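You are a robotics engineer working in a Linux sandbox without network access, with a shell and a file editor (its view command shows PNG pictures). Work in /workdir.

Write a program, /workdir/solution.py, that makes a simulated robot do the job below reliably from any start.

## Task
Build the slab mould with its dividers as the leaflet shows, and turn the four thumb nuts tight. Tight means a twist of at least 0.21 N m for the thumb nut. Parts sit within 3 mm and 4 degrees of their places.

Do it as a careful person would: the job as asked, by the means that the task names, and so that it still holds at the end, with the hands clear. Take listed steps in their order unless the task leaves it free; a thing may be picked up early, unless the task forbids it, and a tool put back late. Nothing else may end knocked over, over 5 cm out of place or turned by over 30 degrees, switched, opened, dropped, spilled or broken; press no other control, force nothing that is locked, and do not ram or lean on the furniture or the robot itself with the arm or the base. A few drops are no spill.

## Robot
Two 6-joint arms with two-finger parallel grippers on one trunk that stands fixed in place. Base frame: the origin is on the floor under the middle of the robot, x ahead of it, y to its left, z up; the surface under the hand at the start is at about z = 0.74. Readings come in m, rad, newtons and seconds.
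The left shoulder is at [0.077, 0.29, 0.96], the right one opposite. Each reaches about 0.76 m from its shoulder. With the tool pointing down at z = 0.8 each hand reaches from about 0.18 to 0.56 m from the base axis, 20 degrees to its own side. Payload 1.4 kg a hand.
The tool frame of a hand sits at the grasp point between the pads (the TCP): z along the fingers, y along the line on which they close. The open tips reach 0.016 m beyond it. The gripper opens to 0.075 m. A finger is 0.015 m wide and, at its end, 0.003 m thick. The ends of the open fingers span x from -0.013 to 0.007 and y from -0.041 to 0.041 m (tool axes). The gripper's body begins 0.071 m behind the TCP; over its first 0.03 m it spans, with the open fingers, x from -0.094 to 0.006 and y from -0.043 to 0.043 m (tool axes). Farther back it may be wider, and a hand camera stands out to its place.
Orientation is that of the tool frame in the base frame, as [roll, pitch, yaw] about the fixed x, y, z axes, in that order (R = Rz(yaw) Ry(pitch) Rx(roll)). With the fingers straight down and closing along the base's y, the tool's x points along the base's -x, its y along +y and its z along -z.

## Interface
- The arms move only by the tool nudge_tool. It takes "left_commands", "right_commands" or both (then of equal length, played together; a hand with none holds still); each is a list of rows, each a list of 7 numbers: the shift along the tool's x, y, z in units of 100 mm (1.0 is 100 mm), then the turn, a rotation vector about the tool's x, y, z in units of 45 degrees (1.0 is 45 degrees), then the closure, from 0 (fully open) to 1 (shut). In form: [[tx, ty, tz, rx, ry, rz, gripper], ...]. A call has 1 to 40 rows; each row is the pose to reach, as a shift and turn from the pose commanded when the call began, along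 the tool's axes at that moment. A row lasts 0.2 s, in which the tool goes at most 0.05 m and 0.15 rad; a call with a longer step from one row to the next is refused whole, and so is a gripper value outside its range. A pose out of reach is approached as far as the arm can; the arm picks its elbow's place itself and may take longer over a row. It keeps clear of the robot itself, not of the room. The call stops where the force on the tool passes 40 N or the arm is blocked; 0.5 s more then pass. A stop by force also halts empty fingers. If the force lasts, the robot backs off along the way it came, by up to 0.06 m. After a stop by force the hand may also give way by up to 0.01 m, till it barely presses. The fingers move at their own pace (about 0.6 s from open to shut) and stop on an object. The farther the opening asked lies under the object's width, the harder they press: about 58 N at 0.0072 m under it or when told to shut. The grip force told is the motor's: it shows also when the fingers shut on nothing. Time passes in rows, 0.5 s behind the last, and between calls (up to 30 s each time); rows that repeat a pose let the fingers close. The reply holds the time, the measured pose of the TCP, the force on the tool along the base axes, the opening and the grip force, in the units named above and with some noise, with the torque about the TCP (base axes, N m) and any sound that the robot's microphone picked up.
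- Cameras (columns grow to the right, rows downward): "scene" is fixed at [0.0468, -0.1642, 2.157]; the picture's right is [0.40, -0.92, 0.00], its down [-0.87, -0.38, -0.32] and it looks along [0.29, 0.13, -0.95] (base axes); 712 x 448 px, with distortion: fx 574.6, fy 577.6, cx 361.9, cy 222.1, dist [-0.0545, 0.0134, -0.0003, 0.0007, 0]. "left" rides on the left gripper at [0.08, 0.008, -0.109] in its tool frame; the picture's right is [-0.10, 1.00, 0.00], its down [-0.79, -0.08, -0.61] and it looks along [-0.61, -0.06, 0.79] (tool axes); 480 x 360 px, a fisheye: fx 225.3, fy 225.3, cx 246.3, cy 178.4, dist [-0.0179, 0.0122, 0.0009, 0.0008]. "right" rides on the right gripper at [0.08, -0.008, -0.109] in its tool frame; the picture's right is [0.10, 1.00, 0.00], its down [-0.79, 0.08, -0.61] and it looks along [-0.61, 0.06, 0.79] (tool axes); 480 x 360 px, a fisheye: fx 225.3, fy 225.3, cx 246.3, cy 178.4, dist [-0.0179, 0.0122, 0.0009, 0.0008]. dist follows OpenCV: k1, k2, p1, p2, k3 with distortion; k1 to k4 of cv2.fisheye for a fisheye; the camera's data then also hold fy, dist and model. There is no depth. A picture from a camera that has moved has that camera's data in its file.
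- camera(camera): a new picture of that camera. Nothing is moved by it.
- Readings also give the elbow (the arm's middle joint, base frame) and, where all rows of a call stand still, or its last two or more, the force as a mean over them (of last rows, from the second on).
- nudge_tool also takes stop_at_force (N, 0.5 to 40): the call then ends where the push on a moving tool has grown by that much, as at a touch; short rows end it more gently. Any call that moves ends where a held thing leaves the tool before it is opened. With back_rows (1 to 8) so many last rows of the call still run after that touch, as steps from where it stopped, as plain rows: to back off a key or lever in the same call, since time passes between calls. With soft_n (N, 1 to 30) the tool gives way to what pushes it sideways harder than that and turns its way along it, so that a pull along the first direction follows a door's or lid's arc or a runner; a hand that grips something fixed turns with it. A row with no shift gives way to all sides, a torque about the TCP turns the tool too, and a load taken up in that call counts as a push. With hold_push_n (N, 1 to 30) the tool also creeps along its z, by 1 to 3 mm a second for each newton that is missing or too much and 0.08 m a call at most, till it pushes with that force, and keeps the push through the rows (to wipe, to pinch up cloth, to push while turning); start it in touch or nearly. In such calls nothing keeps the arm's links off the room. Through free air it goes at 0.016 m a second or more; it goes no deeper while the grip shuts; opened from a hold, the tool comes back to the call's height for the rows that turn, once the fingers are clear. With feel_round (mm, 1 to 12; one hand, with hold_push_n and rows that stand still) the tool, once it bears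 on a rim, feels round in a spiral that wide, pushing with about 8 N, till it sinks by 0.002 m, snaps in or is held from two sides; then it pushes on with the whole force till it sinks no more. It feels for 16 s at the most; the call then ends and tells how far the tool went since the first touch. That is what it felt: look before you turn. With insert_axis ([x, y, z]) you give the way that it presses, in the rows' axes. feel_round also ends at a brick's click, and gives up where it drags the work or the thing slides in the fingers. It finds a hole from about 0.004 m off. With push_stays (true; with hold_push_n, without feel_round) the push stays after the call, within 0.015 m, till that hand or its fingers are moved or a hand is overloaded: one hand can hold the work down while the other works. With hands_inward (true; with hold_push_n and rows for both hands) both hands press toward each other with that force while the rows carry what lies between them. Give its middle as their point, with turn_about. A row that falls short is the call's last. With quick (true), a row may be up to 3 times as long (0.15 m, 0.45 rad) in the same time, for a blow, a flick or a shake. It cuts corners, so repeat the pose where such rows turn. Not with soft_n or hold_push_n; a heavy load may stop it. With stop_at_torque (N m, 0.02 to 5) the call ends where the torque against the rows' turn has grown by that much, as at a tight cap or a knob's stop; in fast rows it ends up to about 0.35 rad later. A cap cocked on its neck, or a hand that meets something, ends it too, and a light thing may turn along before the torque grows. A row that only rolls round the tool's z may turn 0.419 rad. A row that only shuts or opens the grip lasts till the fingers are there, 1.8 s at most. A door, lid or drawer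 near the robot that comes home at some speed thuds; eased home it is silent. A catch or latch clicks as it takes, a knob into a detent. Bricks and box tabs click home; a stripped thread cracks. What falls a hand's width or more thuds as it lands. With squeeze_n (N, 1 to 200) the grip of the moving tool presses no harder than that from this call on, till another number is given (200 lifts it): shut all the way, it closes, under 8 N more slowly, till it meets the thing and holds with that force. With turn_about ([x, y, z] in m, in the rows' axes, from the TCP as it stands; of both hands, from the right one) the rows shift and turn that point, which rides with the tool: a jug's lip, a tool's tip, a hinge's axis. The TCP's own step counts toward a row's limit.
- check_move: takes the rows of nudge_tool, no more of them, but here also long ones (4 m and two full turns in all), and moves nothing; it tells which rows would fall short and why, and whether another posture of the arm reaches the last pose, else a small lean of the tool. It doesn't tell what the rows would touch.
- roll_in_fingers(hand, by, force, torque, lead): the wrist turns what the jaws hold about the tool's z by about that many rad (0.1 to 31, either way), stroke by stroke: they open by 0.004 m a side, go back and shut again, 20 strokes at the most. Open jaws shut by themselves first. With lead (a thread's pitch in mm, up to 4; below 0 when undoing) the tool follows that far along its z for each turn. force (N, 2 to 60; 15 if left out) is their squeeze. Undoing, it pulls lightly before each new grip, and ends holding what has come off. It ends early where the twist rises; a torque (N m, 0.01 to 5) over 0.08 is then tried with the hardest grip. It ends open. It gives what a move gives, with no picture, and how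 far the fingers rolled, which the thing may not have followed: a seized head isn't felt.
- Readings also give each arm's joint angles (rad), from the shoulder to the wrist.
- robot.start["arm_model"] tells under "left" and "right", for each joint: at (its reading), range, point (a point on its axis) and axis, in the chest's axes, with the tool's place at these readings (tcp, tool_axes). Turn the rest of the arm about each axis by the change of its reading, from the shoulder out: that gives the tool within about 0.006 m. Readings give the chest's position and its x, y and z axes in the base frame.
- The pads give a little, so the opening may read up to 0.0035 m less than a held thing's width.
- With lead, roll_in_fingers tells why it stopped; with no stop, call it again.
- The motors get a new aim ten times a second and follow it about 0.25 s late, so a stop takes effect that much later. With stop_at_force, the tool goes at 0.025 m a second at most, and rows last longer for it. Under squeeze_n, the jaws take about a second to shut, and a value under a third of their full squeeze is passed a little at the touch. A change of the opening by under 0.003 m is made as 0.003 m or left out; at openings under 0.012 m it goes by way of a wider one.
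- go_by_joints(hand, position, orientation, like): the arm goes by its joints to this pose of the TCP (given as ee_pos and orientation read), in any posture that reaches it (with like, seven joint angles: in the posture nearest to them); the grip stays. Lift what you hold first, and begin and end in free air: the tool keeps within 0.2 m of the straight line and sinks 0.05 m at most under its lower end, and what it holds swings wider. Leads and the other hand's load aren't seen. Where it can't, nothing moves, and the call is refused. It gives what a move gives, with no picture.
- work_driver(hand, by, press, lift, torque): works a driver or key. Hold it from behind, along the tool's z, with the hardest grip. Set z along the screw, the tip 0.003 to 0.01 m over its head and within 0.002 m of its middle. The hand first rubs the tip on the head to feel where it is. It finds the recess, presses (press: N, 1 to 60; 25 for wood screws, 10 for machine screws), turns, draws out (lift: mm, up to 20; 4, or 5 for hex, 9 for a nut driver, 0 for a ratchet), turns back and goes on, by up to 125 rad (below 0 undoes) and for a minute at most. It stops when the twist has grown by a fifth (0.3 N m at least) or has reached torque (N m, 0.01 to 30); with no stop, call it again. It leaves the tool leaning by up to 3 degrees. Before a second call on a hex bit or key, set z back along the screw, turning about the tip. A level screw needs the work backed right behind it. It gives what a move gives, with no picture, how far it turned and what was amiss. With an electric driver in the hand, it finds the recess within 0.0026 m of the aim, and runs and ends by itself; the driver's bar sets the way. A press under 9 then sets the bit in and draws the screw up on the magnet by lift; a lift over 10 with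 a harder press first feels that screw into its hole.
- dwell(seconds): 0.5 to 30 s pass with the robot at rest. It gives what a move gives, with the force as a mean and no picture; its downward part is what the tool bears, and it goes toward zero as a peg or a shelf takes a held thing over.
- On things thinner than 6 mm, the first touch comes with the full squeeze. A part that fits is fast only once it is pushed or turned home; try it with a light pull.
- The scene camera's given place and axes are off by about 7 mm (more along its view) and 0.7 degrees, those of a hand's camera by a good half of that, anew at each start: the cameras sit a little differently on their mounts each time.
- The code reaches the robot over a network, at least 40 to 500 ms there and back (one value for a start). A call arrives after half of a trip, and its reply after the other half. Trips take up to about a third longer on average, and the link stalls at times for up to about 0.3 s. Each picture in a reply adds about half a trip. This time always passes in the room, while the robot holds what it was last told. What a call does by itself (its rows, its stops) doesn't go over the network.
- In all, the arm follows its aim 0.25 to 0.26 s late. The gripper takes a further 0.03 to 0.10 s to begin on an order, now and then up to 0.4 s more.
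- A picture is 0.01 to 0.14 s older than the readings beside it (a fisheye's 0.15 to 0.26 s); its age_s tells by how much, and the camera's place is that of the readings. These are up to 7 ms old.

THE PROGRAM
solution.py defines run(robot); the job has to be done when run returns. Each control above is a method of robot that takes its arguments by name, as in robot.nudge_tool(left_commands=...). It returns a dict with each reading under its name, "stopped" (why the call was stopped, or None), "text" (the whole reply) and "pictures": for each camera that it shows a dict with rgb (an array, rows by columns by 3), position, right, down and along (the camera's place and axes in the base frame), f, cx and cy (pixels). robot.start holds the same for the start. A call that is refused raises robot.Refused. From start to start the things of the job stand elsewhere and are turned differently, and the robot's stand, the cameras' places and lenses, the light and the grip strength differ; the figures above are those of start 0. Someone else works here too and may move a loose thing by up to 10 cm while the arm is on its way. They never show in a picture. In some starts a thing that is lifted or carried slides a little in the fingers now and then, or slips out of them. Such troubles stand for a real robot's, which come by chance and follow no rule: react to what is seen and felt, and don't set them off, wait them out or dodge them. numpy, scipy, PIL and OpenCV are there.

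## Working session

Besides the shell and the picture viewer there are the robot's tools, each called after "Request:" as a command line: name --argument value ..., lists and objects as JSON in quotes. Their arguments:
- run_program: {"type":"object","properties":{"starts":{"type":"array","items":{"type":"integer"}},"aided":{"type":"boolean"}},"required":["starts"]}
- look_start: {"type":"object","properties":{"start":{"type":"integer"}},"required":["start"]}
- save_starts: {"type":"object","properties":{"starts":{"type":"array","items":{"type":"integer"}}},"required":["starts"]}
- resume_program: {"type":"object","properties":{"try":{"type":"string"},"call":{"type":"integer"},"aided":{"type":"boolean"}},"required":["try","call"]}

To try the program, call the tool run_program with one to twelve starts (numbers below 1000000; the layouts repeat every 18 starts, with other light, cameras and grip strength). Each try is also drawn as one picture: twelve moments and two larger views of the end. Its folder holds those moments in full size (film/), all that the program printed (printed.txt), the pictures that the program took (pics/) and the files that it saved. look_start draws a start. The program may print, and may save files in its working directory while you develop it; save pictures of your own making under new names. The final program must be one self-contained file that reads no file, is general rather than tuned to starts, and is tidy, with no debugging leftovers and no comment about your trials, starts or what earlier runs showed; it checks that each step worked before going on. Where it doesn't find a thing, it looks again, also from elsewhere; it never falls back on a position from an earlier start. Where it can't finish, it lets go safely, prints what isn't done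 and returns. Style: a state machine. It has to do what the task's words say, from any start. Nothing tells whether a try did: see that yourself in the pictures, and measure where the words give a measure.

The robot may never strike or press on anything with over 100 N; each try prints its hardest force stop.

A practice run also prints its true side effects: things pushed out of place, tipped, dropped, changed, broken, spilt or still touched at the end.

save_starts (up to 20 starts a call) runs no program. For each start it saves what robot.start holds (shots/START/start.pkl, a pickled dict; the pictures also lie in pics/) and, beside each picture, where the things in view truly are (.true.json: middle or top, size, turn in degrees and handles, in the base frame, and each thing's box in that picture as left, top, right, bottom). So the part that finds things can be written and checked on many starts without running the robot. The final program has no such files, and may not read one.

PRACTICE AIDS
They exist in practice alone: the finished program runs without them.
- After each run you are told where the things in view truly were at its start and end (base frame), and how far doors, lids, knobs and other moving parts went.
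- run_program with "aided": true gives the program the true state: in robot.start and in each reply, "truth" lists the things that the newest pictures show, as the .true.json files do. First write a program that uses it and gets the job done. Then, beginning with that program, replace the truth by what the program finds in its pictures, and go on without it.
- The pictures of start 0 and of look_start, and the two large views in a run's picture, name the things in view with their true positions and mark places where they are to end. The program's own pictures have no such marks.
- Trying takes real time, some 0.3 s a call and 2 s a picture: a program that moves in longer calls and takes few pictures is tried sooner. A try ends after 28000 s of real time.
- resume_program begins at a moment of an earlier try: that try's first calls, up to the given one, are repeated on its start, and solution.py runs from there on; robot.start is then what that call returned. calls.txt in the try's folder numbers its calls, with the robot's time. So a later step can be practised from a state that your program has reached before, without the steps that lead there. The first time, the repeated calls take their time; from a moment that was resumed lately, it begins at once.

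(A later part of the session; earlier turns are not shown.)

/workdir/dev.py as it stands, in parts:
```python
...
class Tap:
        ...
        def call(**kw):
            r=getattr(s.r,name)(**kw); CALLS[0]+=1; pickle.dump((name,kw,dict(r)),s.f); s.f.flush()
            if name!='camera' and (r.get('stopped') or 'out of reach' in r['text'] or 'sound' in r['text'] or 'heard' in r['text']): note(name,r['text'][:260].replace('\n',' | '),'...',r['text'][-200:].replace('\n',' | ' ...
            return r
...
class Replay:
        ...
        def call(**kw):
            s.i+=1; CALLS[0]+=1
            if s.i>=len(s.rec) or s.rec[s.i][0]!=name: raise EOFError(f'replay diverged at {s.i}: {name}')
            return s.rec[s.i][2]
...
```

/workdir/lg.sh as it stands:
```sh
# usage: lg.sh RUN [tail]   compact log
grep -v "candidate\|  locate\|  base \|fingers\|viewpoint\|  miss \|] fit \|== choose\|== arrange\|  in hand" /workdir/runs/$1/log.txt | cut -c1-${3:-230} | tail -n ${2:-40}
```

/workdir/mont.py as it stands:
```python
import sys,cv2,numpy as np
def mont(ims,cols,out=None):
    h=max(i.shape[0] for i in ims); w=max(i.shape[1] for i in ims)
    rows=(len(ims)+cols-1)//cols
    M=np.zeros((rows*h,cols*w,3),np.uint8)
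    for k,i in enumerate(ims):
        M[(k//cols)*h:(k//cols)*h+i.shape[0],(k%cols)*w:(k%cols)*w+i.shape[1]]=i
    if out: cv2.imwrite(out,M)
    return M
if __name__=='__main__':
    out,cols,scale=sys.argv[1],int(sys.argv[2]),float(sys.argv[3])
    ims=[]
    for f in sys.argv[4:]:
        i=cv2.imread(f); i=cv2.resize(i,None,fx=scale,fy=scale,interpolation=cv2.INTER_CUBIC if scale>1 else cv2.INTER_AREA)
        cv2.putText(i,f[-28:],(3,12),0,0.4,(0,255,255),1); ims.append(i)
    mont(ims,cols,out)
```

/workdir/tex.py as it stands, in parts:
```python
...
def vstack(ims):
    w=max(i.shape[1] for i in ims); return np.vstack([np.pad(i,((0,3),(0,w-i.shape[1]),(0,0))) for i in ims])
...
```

Request:
run_program --starts '[1,2,3,4,5,6,7,8,9,10,12,15]' --aided true

```text
start 1: the program ran to its end; ended at 378 s after 264 calls; force stops 1, the hardest at 44 N; side effects: none; picture: runs/015_start1/film.png
truly, at the start (base frame, m): slab mould base middle [0.542, -0.108, 0.784], turned -89.0 degrees; grooved end wall middle [0.647, 0.099, 0.762], turned 151.0 degrees; side wall middle [0.469, -0.396, 0.768], turned -94.0 degrees; long divider middle [0.559, -0.402, 0.768], turned -94.0 degrees; clamp bar middle [0.679, -0.103, 0.746], turned -96.0 degrees; grooved end wall middle [0.776, 0.193, 0.762], turned -170.0 degrees; side wall middle [0.514, -0.399, 0.768], turned -94.0 degrees; long divider middle [0.604, -0.405, 0.768], turned -94.0 degrees; clamp bar middle [0.728, -0.1, 0.746], turned -90.0 degrees; short divider middle [0.458, 0.2, 0.768], turned 7.0 degrees; short divider middle [0.462, 0.161, 0.768], turned 7.0 degrees; short divider middle [0.467, 0.121, 0.768], turned 7.0 degrees; short divider middle [0.472, 0.081, 0.768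], turned 7.0 degrees; thumb nut middle [0.354, 0.22, 0.748], turned 68.0 degrees; thumb nut middle [0.411, -0.114, 0.748], turned -80.0 degrees; thumb nut middle [0.4, -0.046, 0.748], turned -148.0 degrees
truly, at the end (base frame, m): slab mould base middle [0.369, -0.192, 0.784], turned -113.0 degrees; grooved end wall middle [0.412, -0.092, 0.778], turned -23.0 degrees; side wall middle [0.465, -0.414, 0.768], turned -83.0 degrees; long divider middle [0.553, -0.398, 0.768], turned -84.0 degrees; clamp bar middle [0.679, -0.103, 0.746], turned -96.0 degrees; grooved end wall middle [0.453, -0.05, 0.751], turned 158.0 degrees; side wall middle [0.508, -0.402, 0.768], turned -84.0 degrees; long divider middle [0.598, -0.396, 0.768], turned -84.0 degrees; clamp bar middle [0.728, -0.1, 0.746], turned -90.0 degrees; short divider middle [0.458, 0.2, 0.768], turned 7.0 degrees; short divider middle [0.462, 0.161, 0.768], turned 7.0 degrees; short divider middle [0.467, 0.121, 0.768], turned 7.0 degrees; short divider middle [0.472, 0.081, 0.768], turned 7.0 degrees; thumb nut middle [0.354, 0.22, 0.748], turned 68.0 degrees; thumb nut middle [0.384, -0.357, 0.748], turned -21.0 degrees; thumb nut middle [0.358, -0.346, 0.748], turned 59.0 degrees
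pick: a move was cut short: stopped in row 1 (left hand): the force on the tool passed its limit at 44 N (the readings are from after the stop); the commanded pose is now the measured one
pick: the thumb nut is not between the fingers
find: the base is not in sight
find: the base is not in sight
find: the base is not in sight
find: a move was cut short: stopped in row 7 (left hand): the arm was blocked (arm near the other arm); the commanded pose is now the measured one
find: a move was cut short: out of reach
find: a move was cut short: out of reach
find: a move was cut short: out of reach

start 2: the program ran to its end; ended at 1215 s after 644 calls; force stops 0; side effects: none; picture: runs/015_start2/film.png
truly, at the start (base frame, m): slab mould base middle [0.495, 0.0, 0.784], turned -90.0 degrees; grooved end wall middle [0.548, 0.25, 0.762], turned -90.0 degrees; side wall middle [0.523, -0.257, 0.768], turned -122.0 degrees; long divider middle [0.599, -0.304, 0.768], turned -122.0 degrees; clamp bar middle [0.621, 0.078, 0.746], turned 93.0 degrees; grooved end wall middle [0.683, 0.295, 0.762], turned 12.0 degrees; side wall middle [0.561, -0.281, 0.768], turned -122.0 degrees; long divider middle [0.637, -0.328, 0.768], turned -122.0 degrees; clamp bar middle [0.674, -0.013, 0.746], turned -91.0 degrees; short divider middle [0.38, 0.317, 0.768], turned -5.0 degrees; short divider middle [0.376, 0.277, 0.768], turned -5.0 degrees; short divider middle [0.373, 0.237, 0.768], turned -5.0 degrees; short divider middle [0.37, 0.197, 0.768], turned -5.0 degrees; thumb nut middle [0.493, 0.228, 0.748], turned 18.0 degrees; thumb nut middle [0.425, -0.29, 0.748], turned -26.0 degrees; thumb nut middle [0.355, -0.095, 0.748], turned 40.0 degrees
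truly, at the end (base frame, m): slab mould base middle [0.412, 0.001, 0.784], turned -91.0 degrees; grooved end wall middle [0.415, 0.111, 0.778], turned -1.0 degrees; side wall middle [0.338, 0.001, 0.778], turned -91.0 degrees; long divider middle [0.389, 0.001, 0.778], turned -91.0 degrees; clamp bar middle [0.337, 0.003, 0.807], turned 89.0 degrees; grooved end wall middle [0.41, -0.109, 0.778], turned 179.0 degrees; side wall middle [0.486, -0.002, 0.778], turned -91.0 degrees; long divider middle [0.437, 0.0, 0.778], turned -91.0 degrees; clamp bar middle [0.486, -0.001, 0.807], turned -92.0 degrees; short divider middle [0.412, -0.059, 0.778], turned -1.0 degrees; short divider middle [0.412, -0.019, 0.778], turned -1.0 degrees; short divider middle [0.413, 0.021, 0.778], turned -1.0 degrees; short divider middle [0.414, 0.061, 0.778], turned -1.0 degrees; thumb nut middle [0.493, 0.228, 0.748], turned 18.0 degrees; thumb nut middle [0.425, -0.29, 0.748], turned -26.0 degrees; thumb nut middle [0.336, -0.11, 0.827], turned -170.0 degrees
pick: the long divider is not where it was
pick: the long divider is not where it was
fetch: the clamp bar is not where it was
screw: the thumb nut is not where it was
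screw: the thumb nut is not where it was
screw: the thumb nut is not where it was
screw: the thumb nut is not where it was
screw: the thumb nut is not where it was
screw: the thumb nut is not where it was
screw: the thumb nut is not where it was

start 3: the program ran to its end; ended at 825 s after 530 calls; force stops 0; side effects: none; picture: runs/015_start3/film.png
truly, at the start (base frame, m): slab mould base middle [0.5, -0.104, 0.784], turned -91.0 degrees; grooved end wall middle [0.597, 0.134, 0.762], turned -99.0 degrees; side wall middle [0.44, -0.417, 0.768], turned -65.0 degrees; long divider middle [0.521, -0.378, 0.768], turned -65.0 degrees; clamp bar middle [0.63, -0.125, 0.746], turned -94.0 degrees; grooved end wall middle [0.658, 0.155, 0.762], turned 83.0 degrees; side wall middle [0.48, -0.398, 0.768], turned -65.0 degrees; long divider middle [0.562, -0.359, 0.768], turned -65.0 degrees; clamp bar middle [0.678, -0.1, 0.746], turned -90.0 degrees; short divider middle [0.376, 0.2, 0.768], turned 3.0 degrees; short divider middle [0.378, 0.16, 0.768], turned 3.0 degrees; short divider middle [0.38, 0.12, 0.768], turned 3.0 degrees; short divider middle [0.382, 0.08, 0.768], turned 3.0 degrees; thumb nut middle [0.538, 0.197, 0.748], turned -79.0 degrees; thumb nut middle [0.324, -0.212, 0.748], turned 115.0 degrees; thumb nut middle [0.324, -0.071, 0.748], turned 100.0 degrees
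truly, at the end (base frame, m): slab mould base middle [0.389, -0.088, 0.784], turned -91.0 degrees; grooved end wall middle [0.391, 0.022, 0.778], turned -1.0 degrees; side wall middle [0.314, -0.086, 0.778], turned 89.0 degrees; long divider middle [0.365, -0.087, 0.778], turned 89.0 degrees; clamp bar middle [0.314, -0.087, 0.807], turned -91.0 degrees; grooved end wall middle [0.386, -0.198, 0.778], turned 179.0 degrees; side wall middle [0.463, -0.09, 0.778], turned 89.0 degrees; long divider middle [0.413, -0.088, 0.778], turned 89.0 degrees; clamp bar middle [0.462, -0.09, 0.807], turned -91.0 degrees; short divider middle [0.39, -0.028, 0.779], turned -1.0 degrees; short divider middle [0.389, -0.068, 0.779], turned -1.0 degrees; short divider middle [0.389, -0.108, 0.779], turned -2.0 degrees; short divider middle [0.387, -0.148, 0.779], turned -2.0 degrees; thumb nut middle [0.538, 0.197, 0.748], turned -79.0 degrees; thumb nut middle [0.345, -0.34, 0.748], turned -169.0 degrees; thumb nut middle [0.394, -0.272, 0.748], turned 48.0 degrees
fit: a move was cut short: out of reach
fit: a move was cut short: out of reach
screw: the thumb nut is not where it was
screw: the thumb nut is not where it was
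screw: the thumb nut is not where it was
screw: the thumb nut is not where it was
screw: the thumb nut is not where it was
screw: the thumb nut is not where it was
screw: the thumb nut is not where it was

start 4: the program ran to its end; ended at 937 s after 778 calls; force stops 0; side effects: sl bar0 is still touched; picture: runs/015_start4/film.png
truly, at the start (base frame, m): slab mould base middle [0.508, -0.059, 0.784], turned -91.0 degrees; grooved end wall middle [0.585, 0.187, 0.762], turned -94.0 degrees; side wall middle [0.408, -0.376, 0.768], turned -69.0 degrees; long divider middle [0.492, -0.345, 0.768], turned -69.0 degrees; clamp bar middle [0.669, -0.335, 0.746], turned -64.0 degrees; grooved end wall middle [0.776, 0.237, 0.762], turned 177.0 degrees; side wall middle [0.45, -0.361, 0.768], turned -69.0 degrees; long divider middle [0.534, -0.329, 0.768], turned -69.0 degrees; clamp bar middle [0.728, -0.05, 0.746], turned -90.0 degrees; short divider middle [0.471, 0.27, 0.768], turned -1.0 degrees; short divider middle [0.47, 0.23, 0.768], turned -1.0 degrees; short divider middle [0.469, 0.19, 0.768], turned -1.0 degrees; short divider middle [0.468, 0.15, 0.768], turned -1.0 degrees; thumb nut middle [0.369, -0.091, 0.748], turned -23.0 degrees; thumb nut middle [0.36, 0.03, 0.748], turned 46.0 degrees; thumb nut middle [0.368, -0.199, 0.748], turned 166.0 degrees
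truly, at the end (base frame, m): slab mould base middle [0.44, -0.064, 0.784], turned -89.0 degrees; grooved end wall middle [0.439, 0.046, 0.778], turned 1.0 degrees; side wall middle [0.367, -0.089, 0.786], turned 108.0 degrees; long divider middle [0.417, -0.063, 0.779], turned 91.0 degrees; clamp bar middle [0.369, -0.068, 0.846], turned 91.0 degrees; grooved end wall middle [0.443, -0.174, 0.778], turned -179.0 degrees; side wall middle [0.515, -0.063, 0.779], turned 91.0 degrees; long divider middle [0.465, -0.064, 0.779], turned 91.0 degrees; clamp bar middle [0.728, -0.05, 0.746], turned -90.0 degrees; short divider middle [0.442, -0.074, 0.806], turned -3.0 degrees; short divider middle [0.442, -0.11, 0.803], turned 0.0 degrees; short divider middle [0.441, -0.043, 0.796], turned -1.0 degrees; short divider middle [0.439, -0.003, 0.779], turned -1.0 degrees; thumb nut middle [0.381, -0.45, 0.748], turned -77.0 degrees; thumb nut middle [0.561, -0.239, 0.748], turned -51.0 degrees; thumb nut middle [0.386, -0.225, 0.748], turned -60.0 degrees
pick: the thumb nut is not between the fingers
check: the short divider is not seen in its seat
fit: the short divider does not go in
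fit: the short divider does not go in
fit: the short divider does not go in
fit: the short divider does not go in
fit: the short divider does not go in
check: the short divider is not seen in its seat
fit: the clamp bar does not go in

start 5: the program ran to its end; ended at 264 s after 218 calls; force stops 0; side effects: none; picture: runs/015_start5/film.png
truly, at the start (base frame, m): slab mould base middle [0.543, 0.105, 0.784], turned -84.0 degrees; grooved end wall middle [0.599, 0.352, 0.762], turned -106.0 degrees; side wall middle [0.506, -0.181, 0.768], turned -92.0 degrees; long divider middle [0.596, -0.183, 0.768], turned -92.0 degrees; clamp bar middle [0.689, 0.061, 0.746], turned -93.0 degrees; grooved end wall middle [0.716, 0.345, 0.762], turned -89.0 degrees; side wall middle [0.551, -0.182, 0.768], turned -92.0 degrees; long divider middle [0.641, -0.185, 0.768], turned -92.0 degrees; clamp bar middle [0.728, 0.1, 0.746], turned -90.0 degrees; short divider middle [0.45, 0.411, 0.768], turned 14.0 degrees; short divider middle [0.459, 0.372, 0.768], turned 14.0 degrees; short divider middle [0.469, 0.333, 0.768], turned 14.0 degrees; short divider middle [0.479, 0.294, 0.768], turned 14.0 degrees; thumb nut middle [0.374, 0.117, 0.748], turned 157.0 degrees; thumb nut middle [0.398, -0.132, 0.748], turned 53.0 degrees; thumb nut middle [0.384, -0.074, 0.748], turned -57.0 degrees
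truly, at the end (base frame, m): slab mould base middle [0.442, 0.079, 0.784], turned -89.0 degrees; grooved end wall middle [0.442, -0.03, 0.778], turned -179.0 degrees; side wall middle [0.367, 0.078, 0.778], turned -89.0 degrees; long divider middle [0.582, -0.187, 0.768], turned -103.0 degrees; clamp bar middle [0.689, 0.061, 0.746], turned -93.0 degrees; grooved end wall middle [0.44, 0.189, 0.778], turned 1.0 degrees; side wall middle [0.538, -0.179, 0.768], turned -103.0 degrees; long divider middle [0.627, -0.195, 0.768], turned -103.0 degrees; clamp bar middle [0.728, 0.1, 0.746], turned -90.0 degrees; short divider middle [0.45, 0.411, 0.768], turned 14.0 degrees; short divider middle [0.459, 0.372, 0.768], turned 14.0 degrees; short divider middle [0.469, 0.333, 0.768], turned 14.0 degrees; short divider middle [0.479, 0.294, 0.768], turned 14.0 degrees; thumb nut middle [0.448, -0.115, 0.748], turned 111.0 degrees; thumb nut middle [0.398, -0.132, 0.748], turned 53.0 degrees; thumb nut middle [0.39, -0.186, 0.748], turned -106.0 degrees
choose: no hand can take the side wall
choose: no hand can take the side wall
choose: no hand can take the side wall
choose: no hand can take the side wall
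choose: no hand can take the side wall
choose: no hand can take the side wall
choose: no hand can take the side wall

start 6: the program ran to its end; ended at 583 s after 401 calls; force stops 0; side effects: sl cross0 is still touched; picture: runs/015_start6/film.png
truly, at the start (base frame, m): slab mould base middle [0.454, -0.035, 0.784], turned -89.0 degrees; grooved end wall middle [0.382, 0.299, 0.762], turned -1.0 degrees; side wall middle [0.302, -0.355, 0.768], turned -83.0 degrees; long divider middle [0.391, -0.344, 0.768], turned -83.0 degrees; clamp bar middle [0.584, -0.069, 0.746], turned -87.0 degrees; grooved end wall middle [0.552, 0.209, 0.762], turned -176.0 degrees; side wall middle [0.347, -0.349, 0.768], turned -83.0 degrees; long divider middle [0.436, -0.338, 0.768], turned -83.0 degrees; clamp bar middle [0.628, -0.05, 0.746], turned -90.0 degrees; short divider middle [0.355, 0.25, 0.768], turned 0.0 degrees; short divider middle [0.355, 0.21, 0.768], turned 0.0 degrees; short divider middle [0.355, 0.17, 0.768], turned 0.0 degrees; short divider middle [0.355, 0.13, 0.768], turned 0.0 degrees; thumb nut middle [0.258, -0.144, 0.748], turned -1.0 degrees; thumb nut middle [0.315, -0.179, 0.748], turned -77.0 degrees; thumb nut middle [0.296, -0.083, 0.748], turned -56.0 degrees
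truly, at the end (base frame, m): slab mould base middle [0.4, -0.04, 0.784], turned -89.0 degrees; grooved end wall middle [0.398, 0.071, 0.778], turned 1.0 degrees; side wall middle [0.454, -0.041, 0.783], turned 66.0 degrees; long divider middle [0.375, -0.039, 0.778], turned 90.0 degrees; clamp bar middle [0.584, -0.069, 0.746], turned -87.0 degrees; grooved end wall middle [0.4, -0.15, 0.778], turned -179.0 degrees; side wall middle [0.324, -0.044, 0.801], turned 90.0 degrees; long divider middle [0.417, -0.044, 0.784], turned 78.0 degrees; clamp bar middle [0.628, -0.05, 0.746], turned -90.0 degrees; short divider middle [0.396, -0.106, 0.874], turned -1.0 degrees; short divider middle [0.4, -0.052, 0.809], turned 19.0 degrees; short divider middle [0.399, -0.012, 0.798], turned 16.0 degrees; short divider middle [0.398, 0.022, 0.791], turned 2.0 degrees; thumb nut middle [0.258, -0.144, 0.748], turned -1.0 degrees; thumb nut middle [0.311, -0.21, 0.748], turned 12.0 degrees; thumb nut middle [0.258, -0.056, 0.748], turned 38.0 degrees
check: the side wall is not seen in its seat
check: the side wall is not seen in its seat
check: the long divider is not seen in its seat
check: the short divider is not seen in its seat
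check: the short divider is not seen in its seat
fit: a move was cut short: out of reach
fit: the left arm has no free way
fit: the left arm has no free way
fit: the left arm has no free way
fit: the left arm has no free way

start 7: the program ran to its end; ended at 682 s after 518 calls; force stops 0; side effects: none; picture: runs/015_start7/film.png
truly, at the start (base frame, m): slab mould base middle [0.49, 0.047, 0.784], turned -92.0 degrees; grooved end wall middle [0.554, 0.303, 0.762], turned -90.0 degrees; side wall middle [0.442, -0.238, 0.768], turned -100.0 degrees; long divider middle [0.531, -0.253, 0.768], turned -100.0 degrees; clamp bar middle [0.63, 0.072, 0.746], turned -84.0 degrees; grooved end wall middle [0.631, 0.311, 0.762], turned -77.0 degrees; side wall middle [0.487, -0.245, 0.768], turned -100.0 degrees; long divider middle [0.575, -0.26, 0.768], turned -100.0 degrees; clamp bar middle [0.678, 0.05, 0.746], turned -90.0 degrees; short divider middle [0.449, 0.35, 0.768], turned -21.0 degrees; short divider middle [0.434, 0.313, 0.768], turned -21.0 degrees; short divider middle [0.42, 0.276, 0.768], turned -21.0 degrees; short divider middle [0.405, 0.239, 0.768], turned -21.0 degrees; thumb nut middle [0.336, 0.031, 0.748], turned -72.0 degrees; thumb nut middle [0.335, -0.14, 0.748], turned -81.0 degrees; thumb nut middle [0.339, -0.04, 0.748], turned 105.0 degrees
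truly, at the end (base frame, m): slab mould base middle [0.409, 0.019, 0.784], turned -93.0 degrees; grooved end wall middle [0.415, 0.129, 0.778], turned -3.0 degrees; side wall middle [0.336, 0.024, 0.778], turned -93.0 degrees; long divider middle [0.385, 0.021, 0.778], turned -93.0 degrees; clamp bar middle [0.335, 0.023, 0.807], turned -93.0 degrees; grooved end wall middle [0.404, -0.091, 0.778], turned 177.0 degrees; side wall middle [0.484, 0.016, 0.778], turned -93.0 degrees; long divider middle [0.433, 0.018, 0.778], turned -93.0 degrees; clamp bar middle [0.483, 0.017, 0.807], turned -93.0 degrees; short divider middle [0.406, -0.041, 0.779], turned -3.0 degrees; short divider middle [0.408, -0.001, 0.779], turned -3.0 degrees; short divider middle [0.41, 0.04, 0.779], turned -3.0 degrees; short divider middle [0.412, 0.08, 0.779], turned -3.0 degrees; thumb nut middle [0.33, -0.089, 0.827], turned -163.0 degrees; thumb nut middle [0.335, -0.14, 0.748], turned -81.0 degrees; thumb nut middle [0.369, -0.185, 0.748], turned 100.0 degrees
screw: the thumb nut is not where it was
screw: the thumb nut is not where it was
screw: the thumb nut is not where it was
screw: the thumb nut is not where it was
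screw: the thumb nut is not where it was
screw: the thumb nut is not where it was
screw: the thumb nut is not where it was

start 8: the program ran to its end; ended at 335 s after 185 calls; force stops 0; side effects: sl end1 is still touched; picture: runs/015_start8/film.png
truly, at the start (base frame, m): slab mould base middle [0.551, -0.114, 0.784], turned -87.0 degrees; grooved end wall middle [0.582, 0.127, 0.762], turned -64.0 degrees; side wall middle [0.452, -0.392, 0.768], turned -95.0 degrees; long divider middle [0.542, -0.4, 0.768], turned -95.0 degrees; clamp bar middle [0.686, -0.119, 0.746], turned -93.0 degrees; grooved end wall middle [0.792, 0.201, 0.762], turned 17.0 degrees; side wall middle [0.497, -0.396, 0.768], turned -95.0 degrees; long divider middle [0.587, -0.404, 0.768], turned -95.0 degrees; clamp bar middle [0.728, -0.1, 0.746], turned -90.0 degrees; short divider middle [0.432, 0.206, 0.768], turned 2.0 degrees; short divider middle [0.433, 0.166, 0.768], turned 2.0 degrees; short divider middle [0.434, 0.126, 0.768], turned 2.0 degrees; short divider middle [0.435, 0.086, 0.768], turned 2.0 degrees; thumb nut middle [0.413, -0.247, 0.748], turned -173.0 degrees; thumb nut middle [0.392, -0.074, 0.748], turned -67.0 degrees; thumb nut middle [0.382, -0.33, 0.748], turned -67.0 degrees
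truly, at the end (base frame, m): slab mould base middle [0.444, -0.088, 0.784], turned -89.0 degrees; grooved end wall middle [0.443, 0.022, 0.778], turned 1.0 degrees; side wall middle [0.454, -0.405, 0.768], turned -84.0 degrees; long divider middle [0.544, -0.399, 0.768], turned -85.0 degrees; clamp bar middle [0.686, -0.119, 0.746], turned -93.0 degrees; grooved end wall middle [0.798, 0.194, 0.762], turned 29.0 degrees; side wall middle [0.499, -0.402, 0.768], turned -85.0 degrees; long divider middle [0.589, -0.397, 0.768], turned -85.0 degrees; clamp bar middle [0.728, -0.1, 0.746], turned -90.0 degrees; short divider middle [0.432, 0.206, 0.768], turned 2.0 degrees; short divider middle [0.433, 0.166, 0.768], turned 2.0 degrees; short divider middle [0.434, 0.126, 0.768], turned 2.0 degrees; short divider middle [0.435, 0.086, 0.768], turned 2.0 degrees; thumb nut middle [0.414, -0.277, 0.748], turned 122.0 degrees; thumb nut middle [0.397, -0.384, 0.748], turned -75.0 degrees; thumb nut middle [0.382, -0.33, 0.748], turned -67.0 degrees
pick: the end wall is not where it was
pick: the end wall is not where it was
pick: the end wall is not where it was
pick: the end wall is not where it was
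pick: the end wall is not where it was
pick: the end wall is not where it was
pick: the end wall is not where it was

start 9: the program ran to its end; ended at 520 s after 382 calls; force stops 0; side effects: sl cross0 is still touched; picture: runs/015_start9/film.png
truly, at the start (base frame, m): slab mould base middle [0.498, -0.059, 0.784], turned -96.0 degrees; grooved end wall middle [0.55, 0.196, 0.762], turned -87.0 degrees; side wall middle [0.48, -0.311, 0.768], turned -115.0 degrees; long divider middle [0.562, -0.348, 0.768], turned -115.0 degrees; clamp bar middle [0.63, -0.05, 0.746], turned -90.0 degrees; grooved end wall middle [0.62, 0.204, 0.762], turned -87.0 degrees; side wall middle [0.521, -0.33, 0.768], turned -115.0 degrees; long divider middle [0.603, -0.367, 0.768], turned -115.0 degrees; clamp bar middle [0.678, -0.05, 0.746], turned -90.0 degrees; short divider middle [0.45, 0.247, 0.768], turned -20.0 degrees; short divider middle [0.436, 0.209, 0.768], turned -20.0 degrees; short divider middle [0.423, 0.171, 0.768], turned -20.0 degrees; short divider middle [0.409, 0.134, 0.768], turned -20.0 degrees; thumb nut middle [0.351, 0.007, 0.748], turned 46.0 degrees; thumb nut middle [0.324, -0.1, 0.748], turned -87.0 degrees; thumb nut middle [0.341, -0.055, 0.748], turned -93.0 degrees
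truly, at the end (base frame, m): slab mould base middle [0.389, -0.052, 0.784], turned -89.0 degrees; grooved end wall middle [0.388, 0.058, 0.778], turned 1.0 degrees; side wall middle [0.315, -0.054, 0.778], turned -89.0 degrees; long divider middle [0.365, -0.051, 0.778], turned -89.0 degrees; clamp bar middle [0.63, -0.05, 0.746], turned -90.0 degrees; grooved end wall middle [0.391, -0.162, 0.778], turned -179.0 degrees; side wall middle [0.463, -0.052, 0.778], turned -89.0 degrees; long divider middle [0.413, -0.05, 0.778], turned 91.0 degrees; clamp bar middle [0.678, -0.05, 0.746], turned -90.0 degrees; short divider middle [0.456, 0.257, 0.883], turned -20.0 degrees; short divider middle [0.389, -0.071, 0.779], turned 0.0 degrees; short divider middle [0.389, -0.031, 0.779], turned 0.0 degrees; short divider middle [0.388, 0.009, 0.779], turned 1.0 degrees; thumb nut middle [0.326, 0.214, 0.748], turned -65.0 degrees; thumb nut middle [0.435, -0.231, 0.748], turned -139.0 degrees; thumb nut middle [0.339, -0.276, 0.748], turned -36.0 degrees
carry: the short divider is held awkwardly
carry: the short divider is held awkwardly
carry: the short divider is held awkwardly
carry: the short divider is held awkwardly
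carry: the short divider is held awkwardly
carry: the short divider is held awkwardly
carry: the short divider is held awkwardly

start 10: the program ran to its end; ended at 585 s after 453 calls; force stops 0; side effects: none; picture: runs/015_start10/film.png
truly, at the start (base frame, m): slab mould base middle [0.486, -0.046, 0.784], turned -87.0 degrees; grooved end wall middle [0.509, 0.201, 0.762], turned -97.0 degrees; side wall middle [0.428, -0.311, 0.768], turned -86.0 degrees; long divider middle [0.518, -0.304, 0.768], turned -86.0 degrees; clamp bar middle [0.638, -0.053, 0.746], turned -90.0 degrees; grooved end wall middle [0.708, 0.215, 0.762], turned 173.0 degrees; side wall middle [0.473, -0.308, 0.768], turned -86.0 degrees; long divider middle [0.563, -0.301, 0.768], turned -86.0 degrees; clamp bar middle [0.678, -0.05, 0.746], turned -90.0 degrees; short divider middle [0.395, 0.261, 0.768], turned 1.0 degrees; short divider middle [0.396, 0.221, 0.768], turned 1.0 degrees; short divider middle [0.396, 0.181, 0.768], turned 1.0 degrees; short divider middle [0.397, 0.141, 0.768], turned 1.0 degrees; thumb nut middle [0.345, -0.06, 0.748], turned 108.0 degrees; thumb nut middle [0.323, -0.124, 0.748], turned -117.0 degrees; thumb nut middle [0.671, -0.215, 0.748], turned 88.0 degrees
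truly, at the end (base frame, m): slab mould base middle [0.409, -0.04, 0.784], turned -88.0 degrees; grooved end wall middle [0.406, 0.07, 0.778], turned 2.0 degrees; side wall middle [0.335, -0.043, 0.778], turned 92.0 degrees; long divider middle [0.386, -0.04, 0.778], turned 92.0 degrees; clamp bar middle [0.638, -0.053, 0.746], turned -90.0 degrees; grooved end wall middle [0.413, -0.15, 0.778], turned -178.0 degrees; side wall middle [0.483, -0.037, 0.778], turned 92.0 degrees; long divider middle [0.434, -0.038, 0.778], turned -88.0 degrees; clamp bar middle [0.678, -0.05, 0.746], turned -90.0 degrees; short divider middle [0.407, 0.021, 0.779], turned 2.0 degrees; short divider middle [0.409, -0.019, 0.779], turned 2.0 degrees; short divider middle [0.411, -0.059, 0.779], turned 2.0 degrees; short divider middle [0.397, 0.113, 0.759], turned 3.0 degrees; thumb nut middle [0.345, -0.335, 0.748], turned 69.0 degrees; thumb nut middle [0.369, -0.22, 0.748], turned 169.0 degrees; thumb nut middle [0.671, -0.215, 0.748], turned 88.0 degrees
fit: the short divider has slipped out of the left hand
find: the short divider is not in sight
find: the short divider is not in sight
find: the short divider is not in sight
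find: the short divider is not in sight
find: the short divider is not in sight
find: the short divider is not in sight

start 12: the program ran to its end; ended at 844 s after 539 calls; force stops 0; side effects: none; picture: runs/015_start12/film.png
truly, at the start (base frame, m): slab mould base middle [0.507, -0.114, 0.784], turned -90.0 degrees; grooved end wall middle [0.556, 0.137, 0.762], turned -83.0 degrees; side wall middle [0.416, -0.377, 0.768], turned -91.0 degrees; long divider middle [0.506, -0.378, 0.768], turned -91.0 degrees; clamp bar middle [0.639, -0.104, 0.746], turned -89.0 degrees; grooved end wall middle [0.653, 0.136, 0.762], turned -100.0 degrees; side wall middle [0.461, -0.377, 0.768], turned -91.0 degrees; long divider middle [0.551, -0.378, 0.768], turned -91.0 degrees; clamp bar middle [0.678, -0.1, 0.746], turned -90.0 degrees; short divider middle [0.424, 0.216, 0.768], turned 0.0 degrees; short divider middle [0.424, 0.176, 0.768], turned 0.0 degrees; short divider middle [0.424, 0.136, 0.768], turned 0.0 degrees; short divider middle [0.424, 0.096, 0.768], turned 0.0 degrees; thumb nut middle [0.365, -0.075, 0.748], turned -151.0 degrees; thumb nut middle [0.333, -0.14, 0.748], turned -12.0 degrees; thumb nut middle [0.346, -0.203, 0.748], turned -23.0 degrees
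truly, at the end (base frame, m): slab mould base middle [0.398, -0.076, 0.784], turned -92.0 degrees; grooved end wall middle [0.402, 0.034, 0.778], turned -2.0 degrees; side wall middle [0.324, -0.075, 0.778], turned 88.0 degrees; long divider middle [0.375, -0.076, 0.778], turned 88.0 degrees; clamp bar middle [0.324, -0.075, 0.807], turned -92.0 degrees; grooved end wall middle [0.395, -0.186, 0.778], turned 178.0 degrees; side wall middle [0.473, -0.078, 0.778], turned 88.0 degrees; long divider middle [0.423, -0.077, 0.778], turned -92.0 degrees; clamp bar middle [0.471, -0.079, 0.807], turned -92.0 degrees; short divider middle [0.401, -0.016, 0.779], turned -2.0 degrees; short divider middle [0.4, -0.056, 0.779], turned -2.0 degrees; short divider middle [0.398, -0.096, 0.779], turned -2.0 degrees; short divider middle [0.396, -0.136, 0.779], turned -1.0 degrees; thumb nut middle [0.354, -0.363, 0.748], turned -171.0 degrees; thumb nut middle [0.321, -0.186, 0.827], turned 157.0 degrees; thumb nut middle [0.365, -0.315, 0.748], turned 33.0 degrees
screw: the thumb nut is not where it was
screw: the thumb nut is not where it was
screw: the thumb nut is not where it was
screw: the thumb nut is not where it was
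screw: the thumb nut is not where it was
screw: the thumb nut is not where it was
screw: the thumb nut is not where it was

start 15: the program ran to its end; ended at 564 s after 418 calls; force stops 0; side effects: sl side1 is still touched; picture: runs/015_start15/film.png
truly, at the start (base frame, m): slab mould base middle [0.545, -0.1, 0.784], turned -90.0 degrees; grooved end wall middle [0.631, 0.147, 0.762], turned -92.0 degrees; side wall middle [0.476, -0.402, 0.768], turned -92.0 degrees; long divider middle [0.566, -0.405, 0.768], turned -92.0 degrees; clamp bar middle [0.67, -0.117, 0.746], turned -88.0 degrees; grooved end wall middle [0.68, 0.128, 0.762], turned -88.0 degrees; side wall middle [0.521, -0.404, 0.768], turned -92.0 degrees; long divider middle [0.611, -0.406, 0.768], turned -92.0 degrees; clamp bar middle [0.728, -0.1, 0.746], turned -90.0 degrees; short divider middle [0.488, 0.21, 0.768], turned -10.0 degrees; short divider middle [0.481, 0.17, 0.768], turned -10.0 degrees; short divider middle [0.475, 0.131, 0.768], turned -10.0 degrees; short divider middle [0.468, 0.091, 0.768], turned -10.0 degrees; thumb nut middle [0.396, -0.247, 0.748], turned -7.0 degrees; thumb nut middle [0.412, 0.003, 0.748], turned -48.0 degrees; thumb nut middle [0.424, -0.304, 0.748], turned -162.0 degrees
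truly, at the end (base frame, m): slab mould base middle [0.465, -0.082, 0.784], turned -90.0 degrees; grooved end wall middle [0.464, 0.028, 0.778], turned 0.0 degrees; side wall middle [0.391, -0.083, 0.778], turned 90.0 degrees; long divider middle [0.562, -0.402, 0.768], turned -82.0 degrees; clamp bar middle [0.67, -0.117, 0.746], turned -88.0 degrees; grooved end wall middle [0.465, -0.192, 0.778], turned -180.0 degrees; side wall middle [0.543, -0.085, 0.871], turned 90.0 degrees; long divider middle [0.607, -0.397, 0.768], turned -82.0 degrees; clamp bar middle [0.728, -0.1, 0.746], turned -90.0 degrees; short divider middle [0.488, 0.21, 0.768], turned -10.0 degrees; short divider middle [0.481, 0.17, 0.768], turned -10.0 degrees; short divider middle [0.475, 0.131, 0.768], turned -10.0 degrees; short divider middle [0.468, 0.091, 0.768], turned -10.0 degrees; thumb nut middle [0.396, -0.247, 0.748], turned -7.0 degrees; thumb nut middle [0.407, -0.417, 0.748], turned -10.0 degrees; thumb nut middle [0.401, -0.351, 0.748], turned 13.0 degrees
pick: the thumb nut is not where it was
fit: the side wall does not go in
fit: the side wall does not go in
fit: the side wall does not go in
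fit: the side wall does not go in
carry: the side wall is held awkwardly
carry: the side wall is held awkwardly
carry: the side wall is held awkwardly
```

```bash
cd /workdir && for s in 7 12; do grep -n -A9 "checked thumb" runs/015_start$s/log.txt | head -12 | cut -c1-210; done; echo; bash lg.sh 015_start1 400 170 | grep -v "== \|poor" | sed -n 8,32p
```

```text
568:[460] checked thumb nut True [ 0.  -0.1  5.5  0.  -0.1 -0. ]
569-[460] == choose t 551.7
570-[460] == screw t 551.7
571-[464] fit 1.2 side :0.20/15 side :0.00/8 short:0.37/49 short:0.62/89 short:0.71/89 clamp:0.57/44 clamp:0.74/164 thumb:0.27/33
572-[464]   poor [('side wall', 1.0), ('short divider', 0.95), ('thumb nut', 0.94)]
573-[464] fit 1.1 side :0.00/8 long :0.79/108 short:0.61/89 short:0.70/89 clamp:0.55/44 clamp:0.75/164
574-[464] TROUBLE screw the thumb nut is not where it was
575-[464] == recover t 562.1
576-[466] == choose t 565.1
577-[466] == find t 565.1
625:[494] checked thumb nut True [ 0.6 -0.   4.9  0.   0.1 -0. ]
626-[494] == choose t 716.7
627-[494] == screw t 716.7
628-[497] fit 1.4 side :0.33/11 side :0.00/10 short:0.72/92 short:0.75/9 clamp:0.67/157 thumb:0.30/33
629-[497]   poor [('thumb nut', 0.94)]
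630-[497] fit 1.4 side :0.33/11 side :0.00/10 short:0.72/92 short:0.75/9 clamp:0.66/157
631-[497] TROUBLE screw the thumb nut is not where it was
632-[497] == recover t 723.8
633-[499] == choose t 727.4
634-[499] == find t 727.4

[30] goal base [ 0.537 -0.107] 91 [ 0.412 -0.087] 91
[30] grasp thumb nut [0.376 0.019] left cost 0.3 along 0 tilt 5 lean 0 to [0.355 0.093 0.74 ] False
[36] gripped [26.8]
[44] goal base [ 0.536 -0.107] 91 [ 0.412 -0.087] 91
[44] grasp thumb nut [ 0.392 -0.046] right cost 0.7 along 0 tilt 5 lean 0 to [ 0.388 -0.273  0.74 ] False
[51] gripped [26.5]
[59] goal base [ 0.536 -0.107] 91 [ 0.412 -0.087] 91
[59] grasp thumb nut [ 0.403 -0.113] right cost 0.6 along 0 tilt 5 lean 0 to [ 0.416 -0.325  0.74 ] False
[66] gripped [26.3]
[74] goal base [ 0.536 -0.108] 91 [ 0.412 -0.087] 91
[86] gripped [5.3, 5.3]
[87] dragged [array([-12.2,  -1.6,   5.3]), array([-17.5,   4.8,  -1.3])] [[4.6, 2.9, 3.2], [3.8, -3.2, 3.4]]
[88] dragged [array([-12.5,  -1.6,   5.5]), array([-17.2,   4.7,  -0.4])] [[4.5, 0.6, 1.2], [3.8, -3.3, 5.2]]
[93] goal rack [ 0.533 -0.402] -93 [ 0.524 -0.402] -81
[93] grasp thumb nut [ 0.418 -0.33 ] right cost 0.2 along -1 tilt 5 lean 0 to [ 0.394 -0.335  0.74 ] False
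[99] gripped [26.3]
[107] goal rack [ 0.533 -0.402] -93 [ 0.524 -0.402] -81
[115] gripped [7.3]
[116] dragged [array([-3.2,  3. , -1.4])] [[-0.3, 0.2, 0.0]]
[117] dragged [array([-4.8,  3.1, -1.4])] [[2.7, -0.1, 0.8]]
[121] grasp end wall [0.64  0.101] left cost 2.2 along -26 tilt 35 lean 0 to [ 0.442 -0.073  0.756] False
[127] gripped [22.6]
[135] grasp end wall [ 0.443 -0.072] right cost 0.5 along 9 tilt 15 lean 0 to [0.415 0.02  0.756] True
[143] gripped [22.6]
[154] entered 2.4 [-0.2 -0.6  2.4 -0.   0.2  0.1] [-1.8  3.6  4. ] [0.8, 0.6, -1.3]
```

```bash
cd /workdir && for s in 4 6 15; do echo "--- $s"; grep "entered\|lowered\|checked\|TROUBLE" runs/015_start$s/log.txt | sed -n 7,14p | cut -c1-150; done
```

```text
--- 4
[146] checked end wall True [ 0.8 -0.9  0.4 -0.3 -0.3  0.1]
[166] entered 2.7 [-5.1 -0.5  2.7 -0.4  1.7 -0.3] [ 1.7  3.  -3.9] [-1.3, 0.6, 7.4]
[170] lowered 27.8 [-3.9 -2.6 26.3 -0.8  1.1 -0.3] [0. 0. 0.] [0.4, 1.4, 4.4]
[175] checked side wall True [ 0.  -2.   0.2 -1.6  1.  -1.6]
[196] entered -2.8 [-1.8  0.3 -2.8  0.4  1.2 -0.2] [ 0.9 -1.   4.7] [1.7, 0.1, 0.7]
[200] lowered 0.9 [ 0.3  1.9 -0.6  0.4  0.   0.3] [ 3.4 -1.2  2.1] [1.0, 1.8, 4.8]
[205] checked side wall True [-0.  -0.4 -0.1 -0.3 -0.1  0.1]
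[226] entered 7.2 [-6.   0.4  7.2 -0.2  2.2 -0.2] [0. 0. 0.] [-0.4, -1.3, -0.1]
--- 6
[138] entered 3.9 [-3.5 -0.5  4.  -0.3  1.  -0.6] [-0.1  1.1 -3.5] [-0.4, 2.3, 6.5]
[142] lowered 22.2 [ 1.  -1.1 20.7 -0.6  0.2 -0.4] [0. 0. 0.] [-0.7, 1.0, 2.9]
[147] checked side wall False [0. 0. 0. 0. 0. 0.]
[147] TROUBLE check the side wall is not seen in its seat
[168] entered 2.7 [-4.2 -0.2  2.7 -0.5  1.2 -0.3] [-0.   4.2 -1.1] [0.1, 1.9, 5.7]
[172] lowered 24.1 [-0.6  0.3 22.6 -0.5  0.5 -0.3] [0. 0. 0.] [-1.4, -0.3, 0.8]
[177] checked side wall False [0. 0. 0. 0. 0. 0.]
[177] TROUBLE check the side wall is not seen in its seat
--- 15
[183] checked end wall True [-0.4 -0.3  0.3  0.  -0.2 -0.1]
[204] entered 2.0 [-0.6 -1.1  2.  -0.3  0.3 -0.5] [-0.4 -0.  -0.7] [0.8, -0.1, 0.1]
[208] lowered 2.3 [ 0.6 -0.2  0.8 -0.2 -0.2 -0.2] [-0.8 -2.  -0.8] [-0.3, 0.3, 0.2]
[213] checked side wall True [ 0.2  1.   0.2  0.5 -0.  -0.1]
[233] entered 7.1 [-3.7 -0.1  7.1  0.2  1.8 -0.1] [0. 0. 0.] [-1.1, -0.3, -0.1]
[250] entered 13.1 [ 4.4  0.2 13.1 -0.1 -1.9  0.4] [0. 0. 0.] [-0.4, 0.3, 2.1]
[265] entered 7.5 [-2.8 -0.4  7.5 -0.   1.3 -0.4] [0. 0. 0.] [-2.2, -0.2, 0.3]
[269] TROUBLE fit the side wall does not go in
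```

```bash
cd /workdir && sed -n '/^\[154\]/,/^\[175\] ch/p' runs/015_start4/log.txt | grep -v "poor\|viewp" | cut -c1-170; cat > ft.py <<'E'
# usage: ft.py RUN call... : montage of the fits overlays
import sys,glob,cv2,numpy as np
from mont import mont
run=sys.argv[1]; ims=[]
for c in sys.argv[2:]:
    f=sorted(glob.glob(f'/workdir/runs/{run}/fits/{int(c):04d}_*.jpg'))[0]; ims.append(cv2.imread(f))
w=max(i.shape[1] for i in ims)
if w<800: im=mont(ims,2)
else: im=np.vstack([np.pad(i,((0,0),(0,w-i.shape[1]),(0,0))) for i in ims])
cv2.imwrite('/workdir/v/a.png',im)
E
ls runs/015_start4/fits | sed -n '/^016/p;/^017/p' | tr '\n' ' '; python3 ft.py 015_start4 168 175
```

```text
0162_0.jpg 0168_0.jpg 0168_1.jpg 0175_0.jpg 0177_0.jpg 0179_0.jpg 
```

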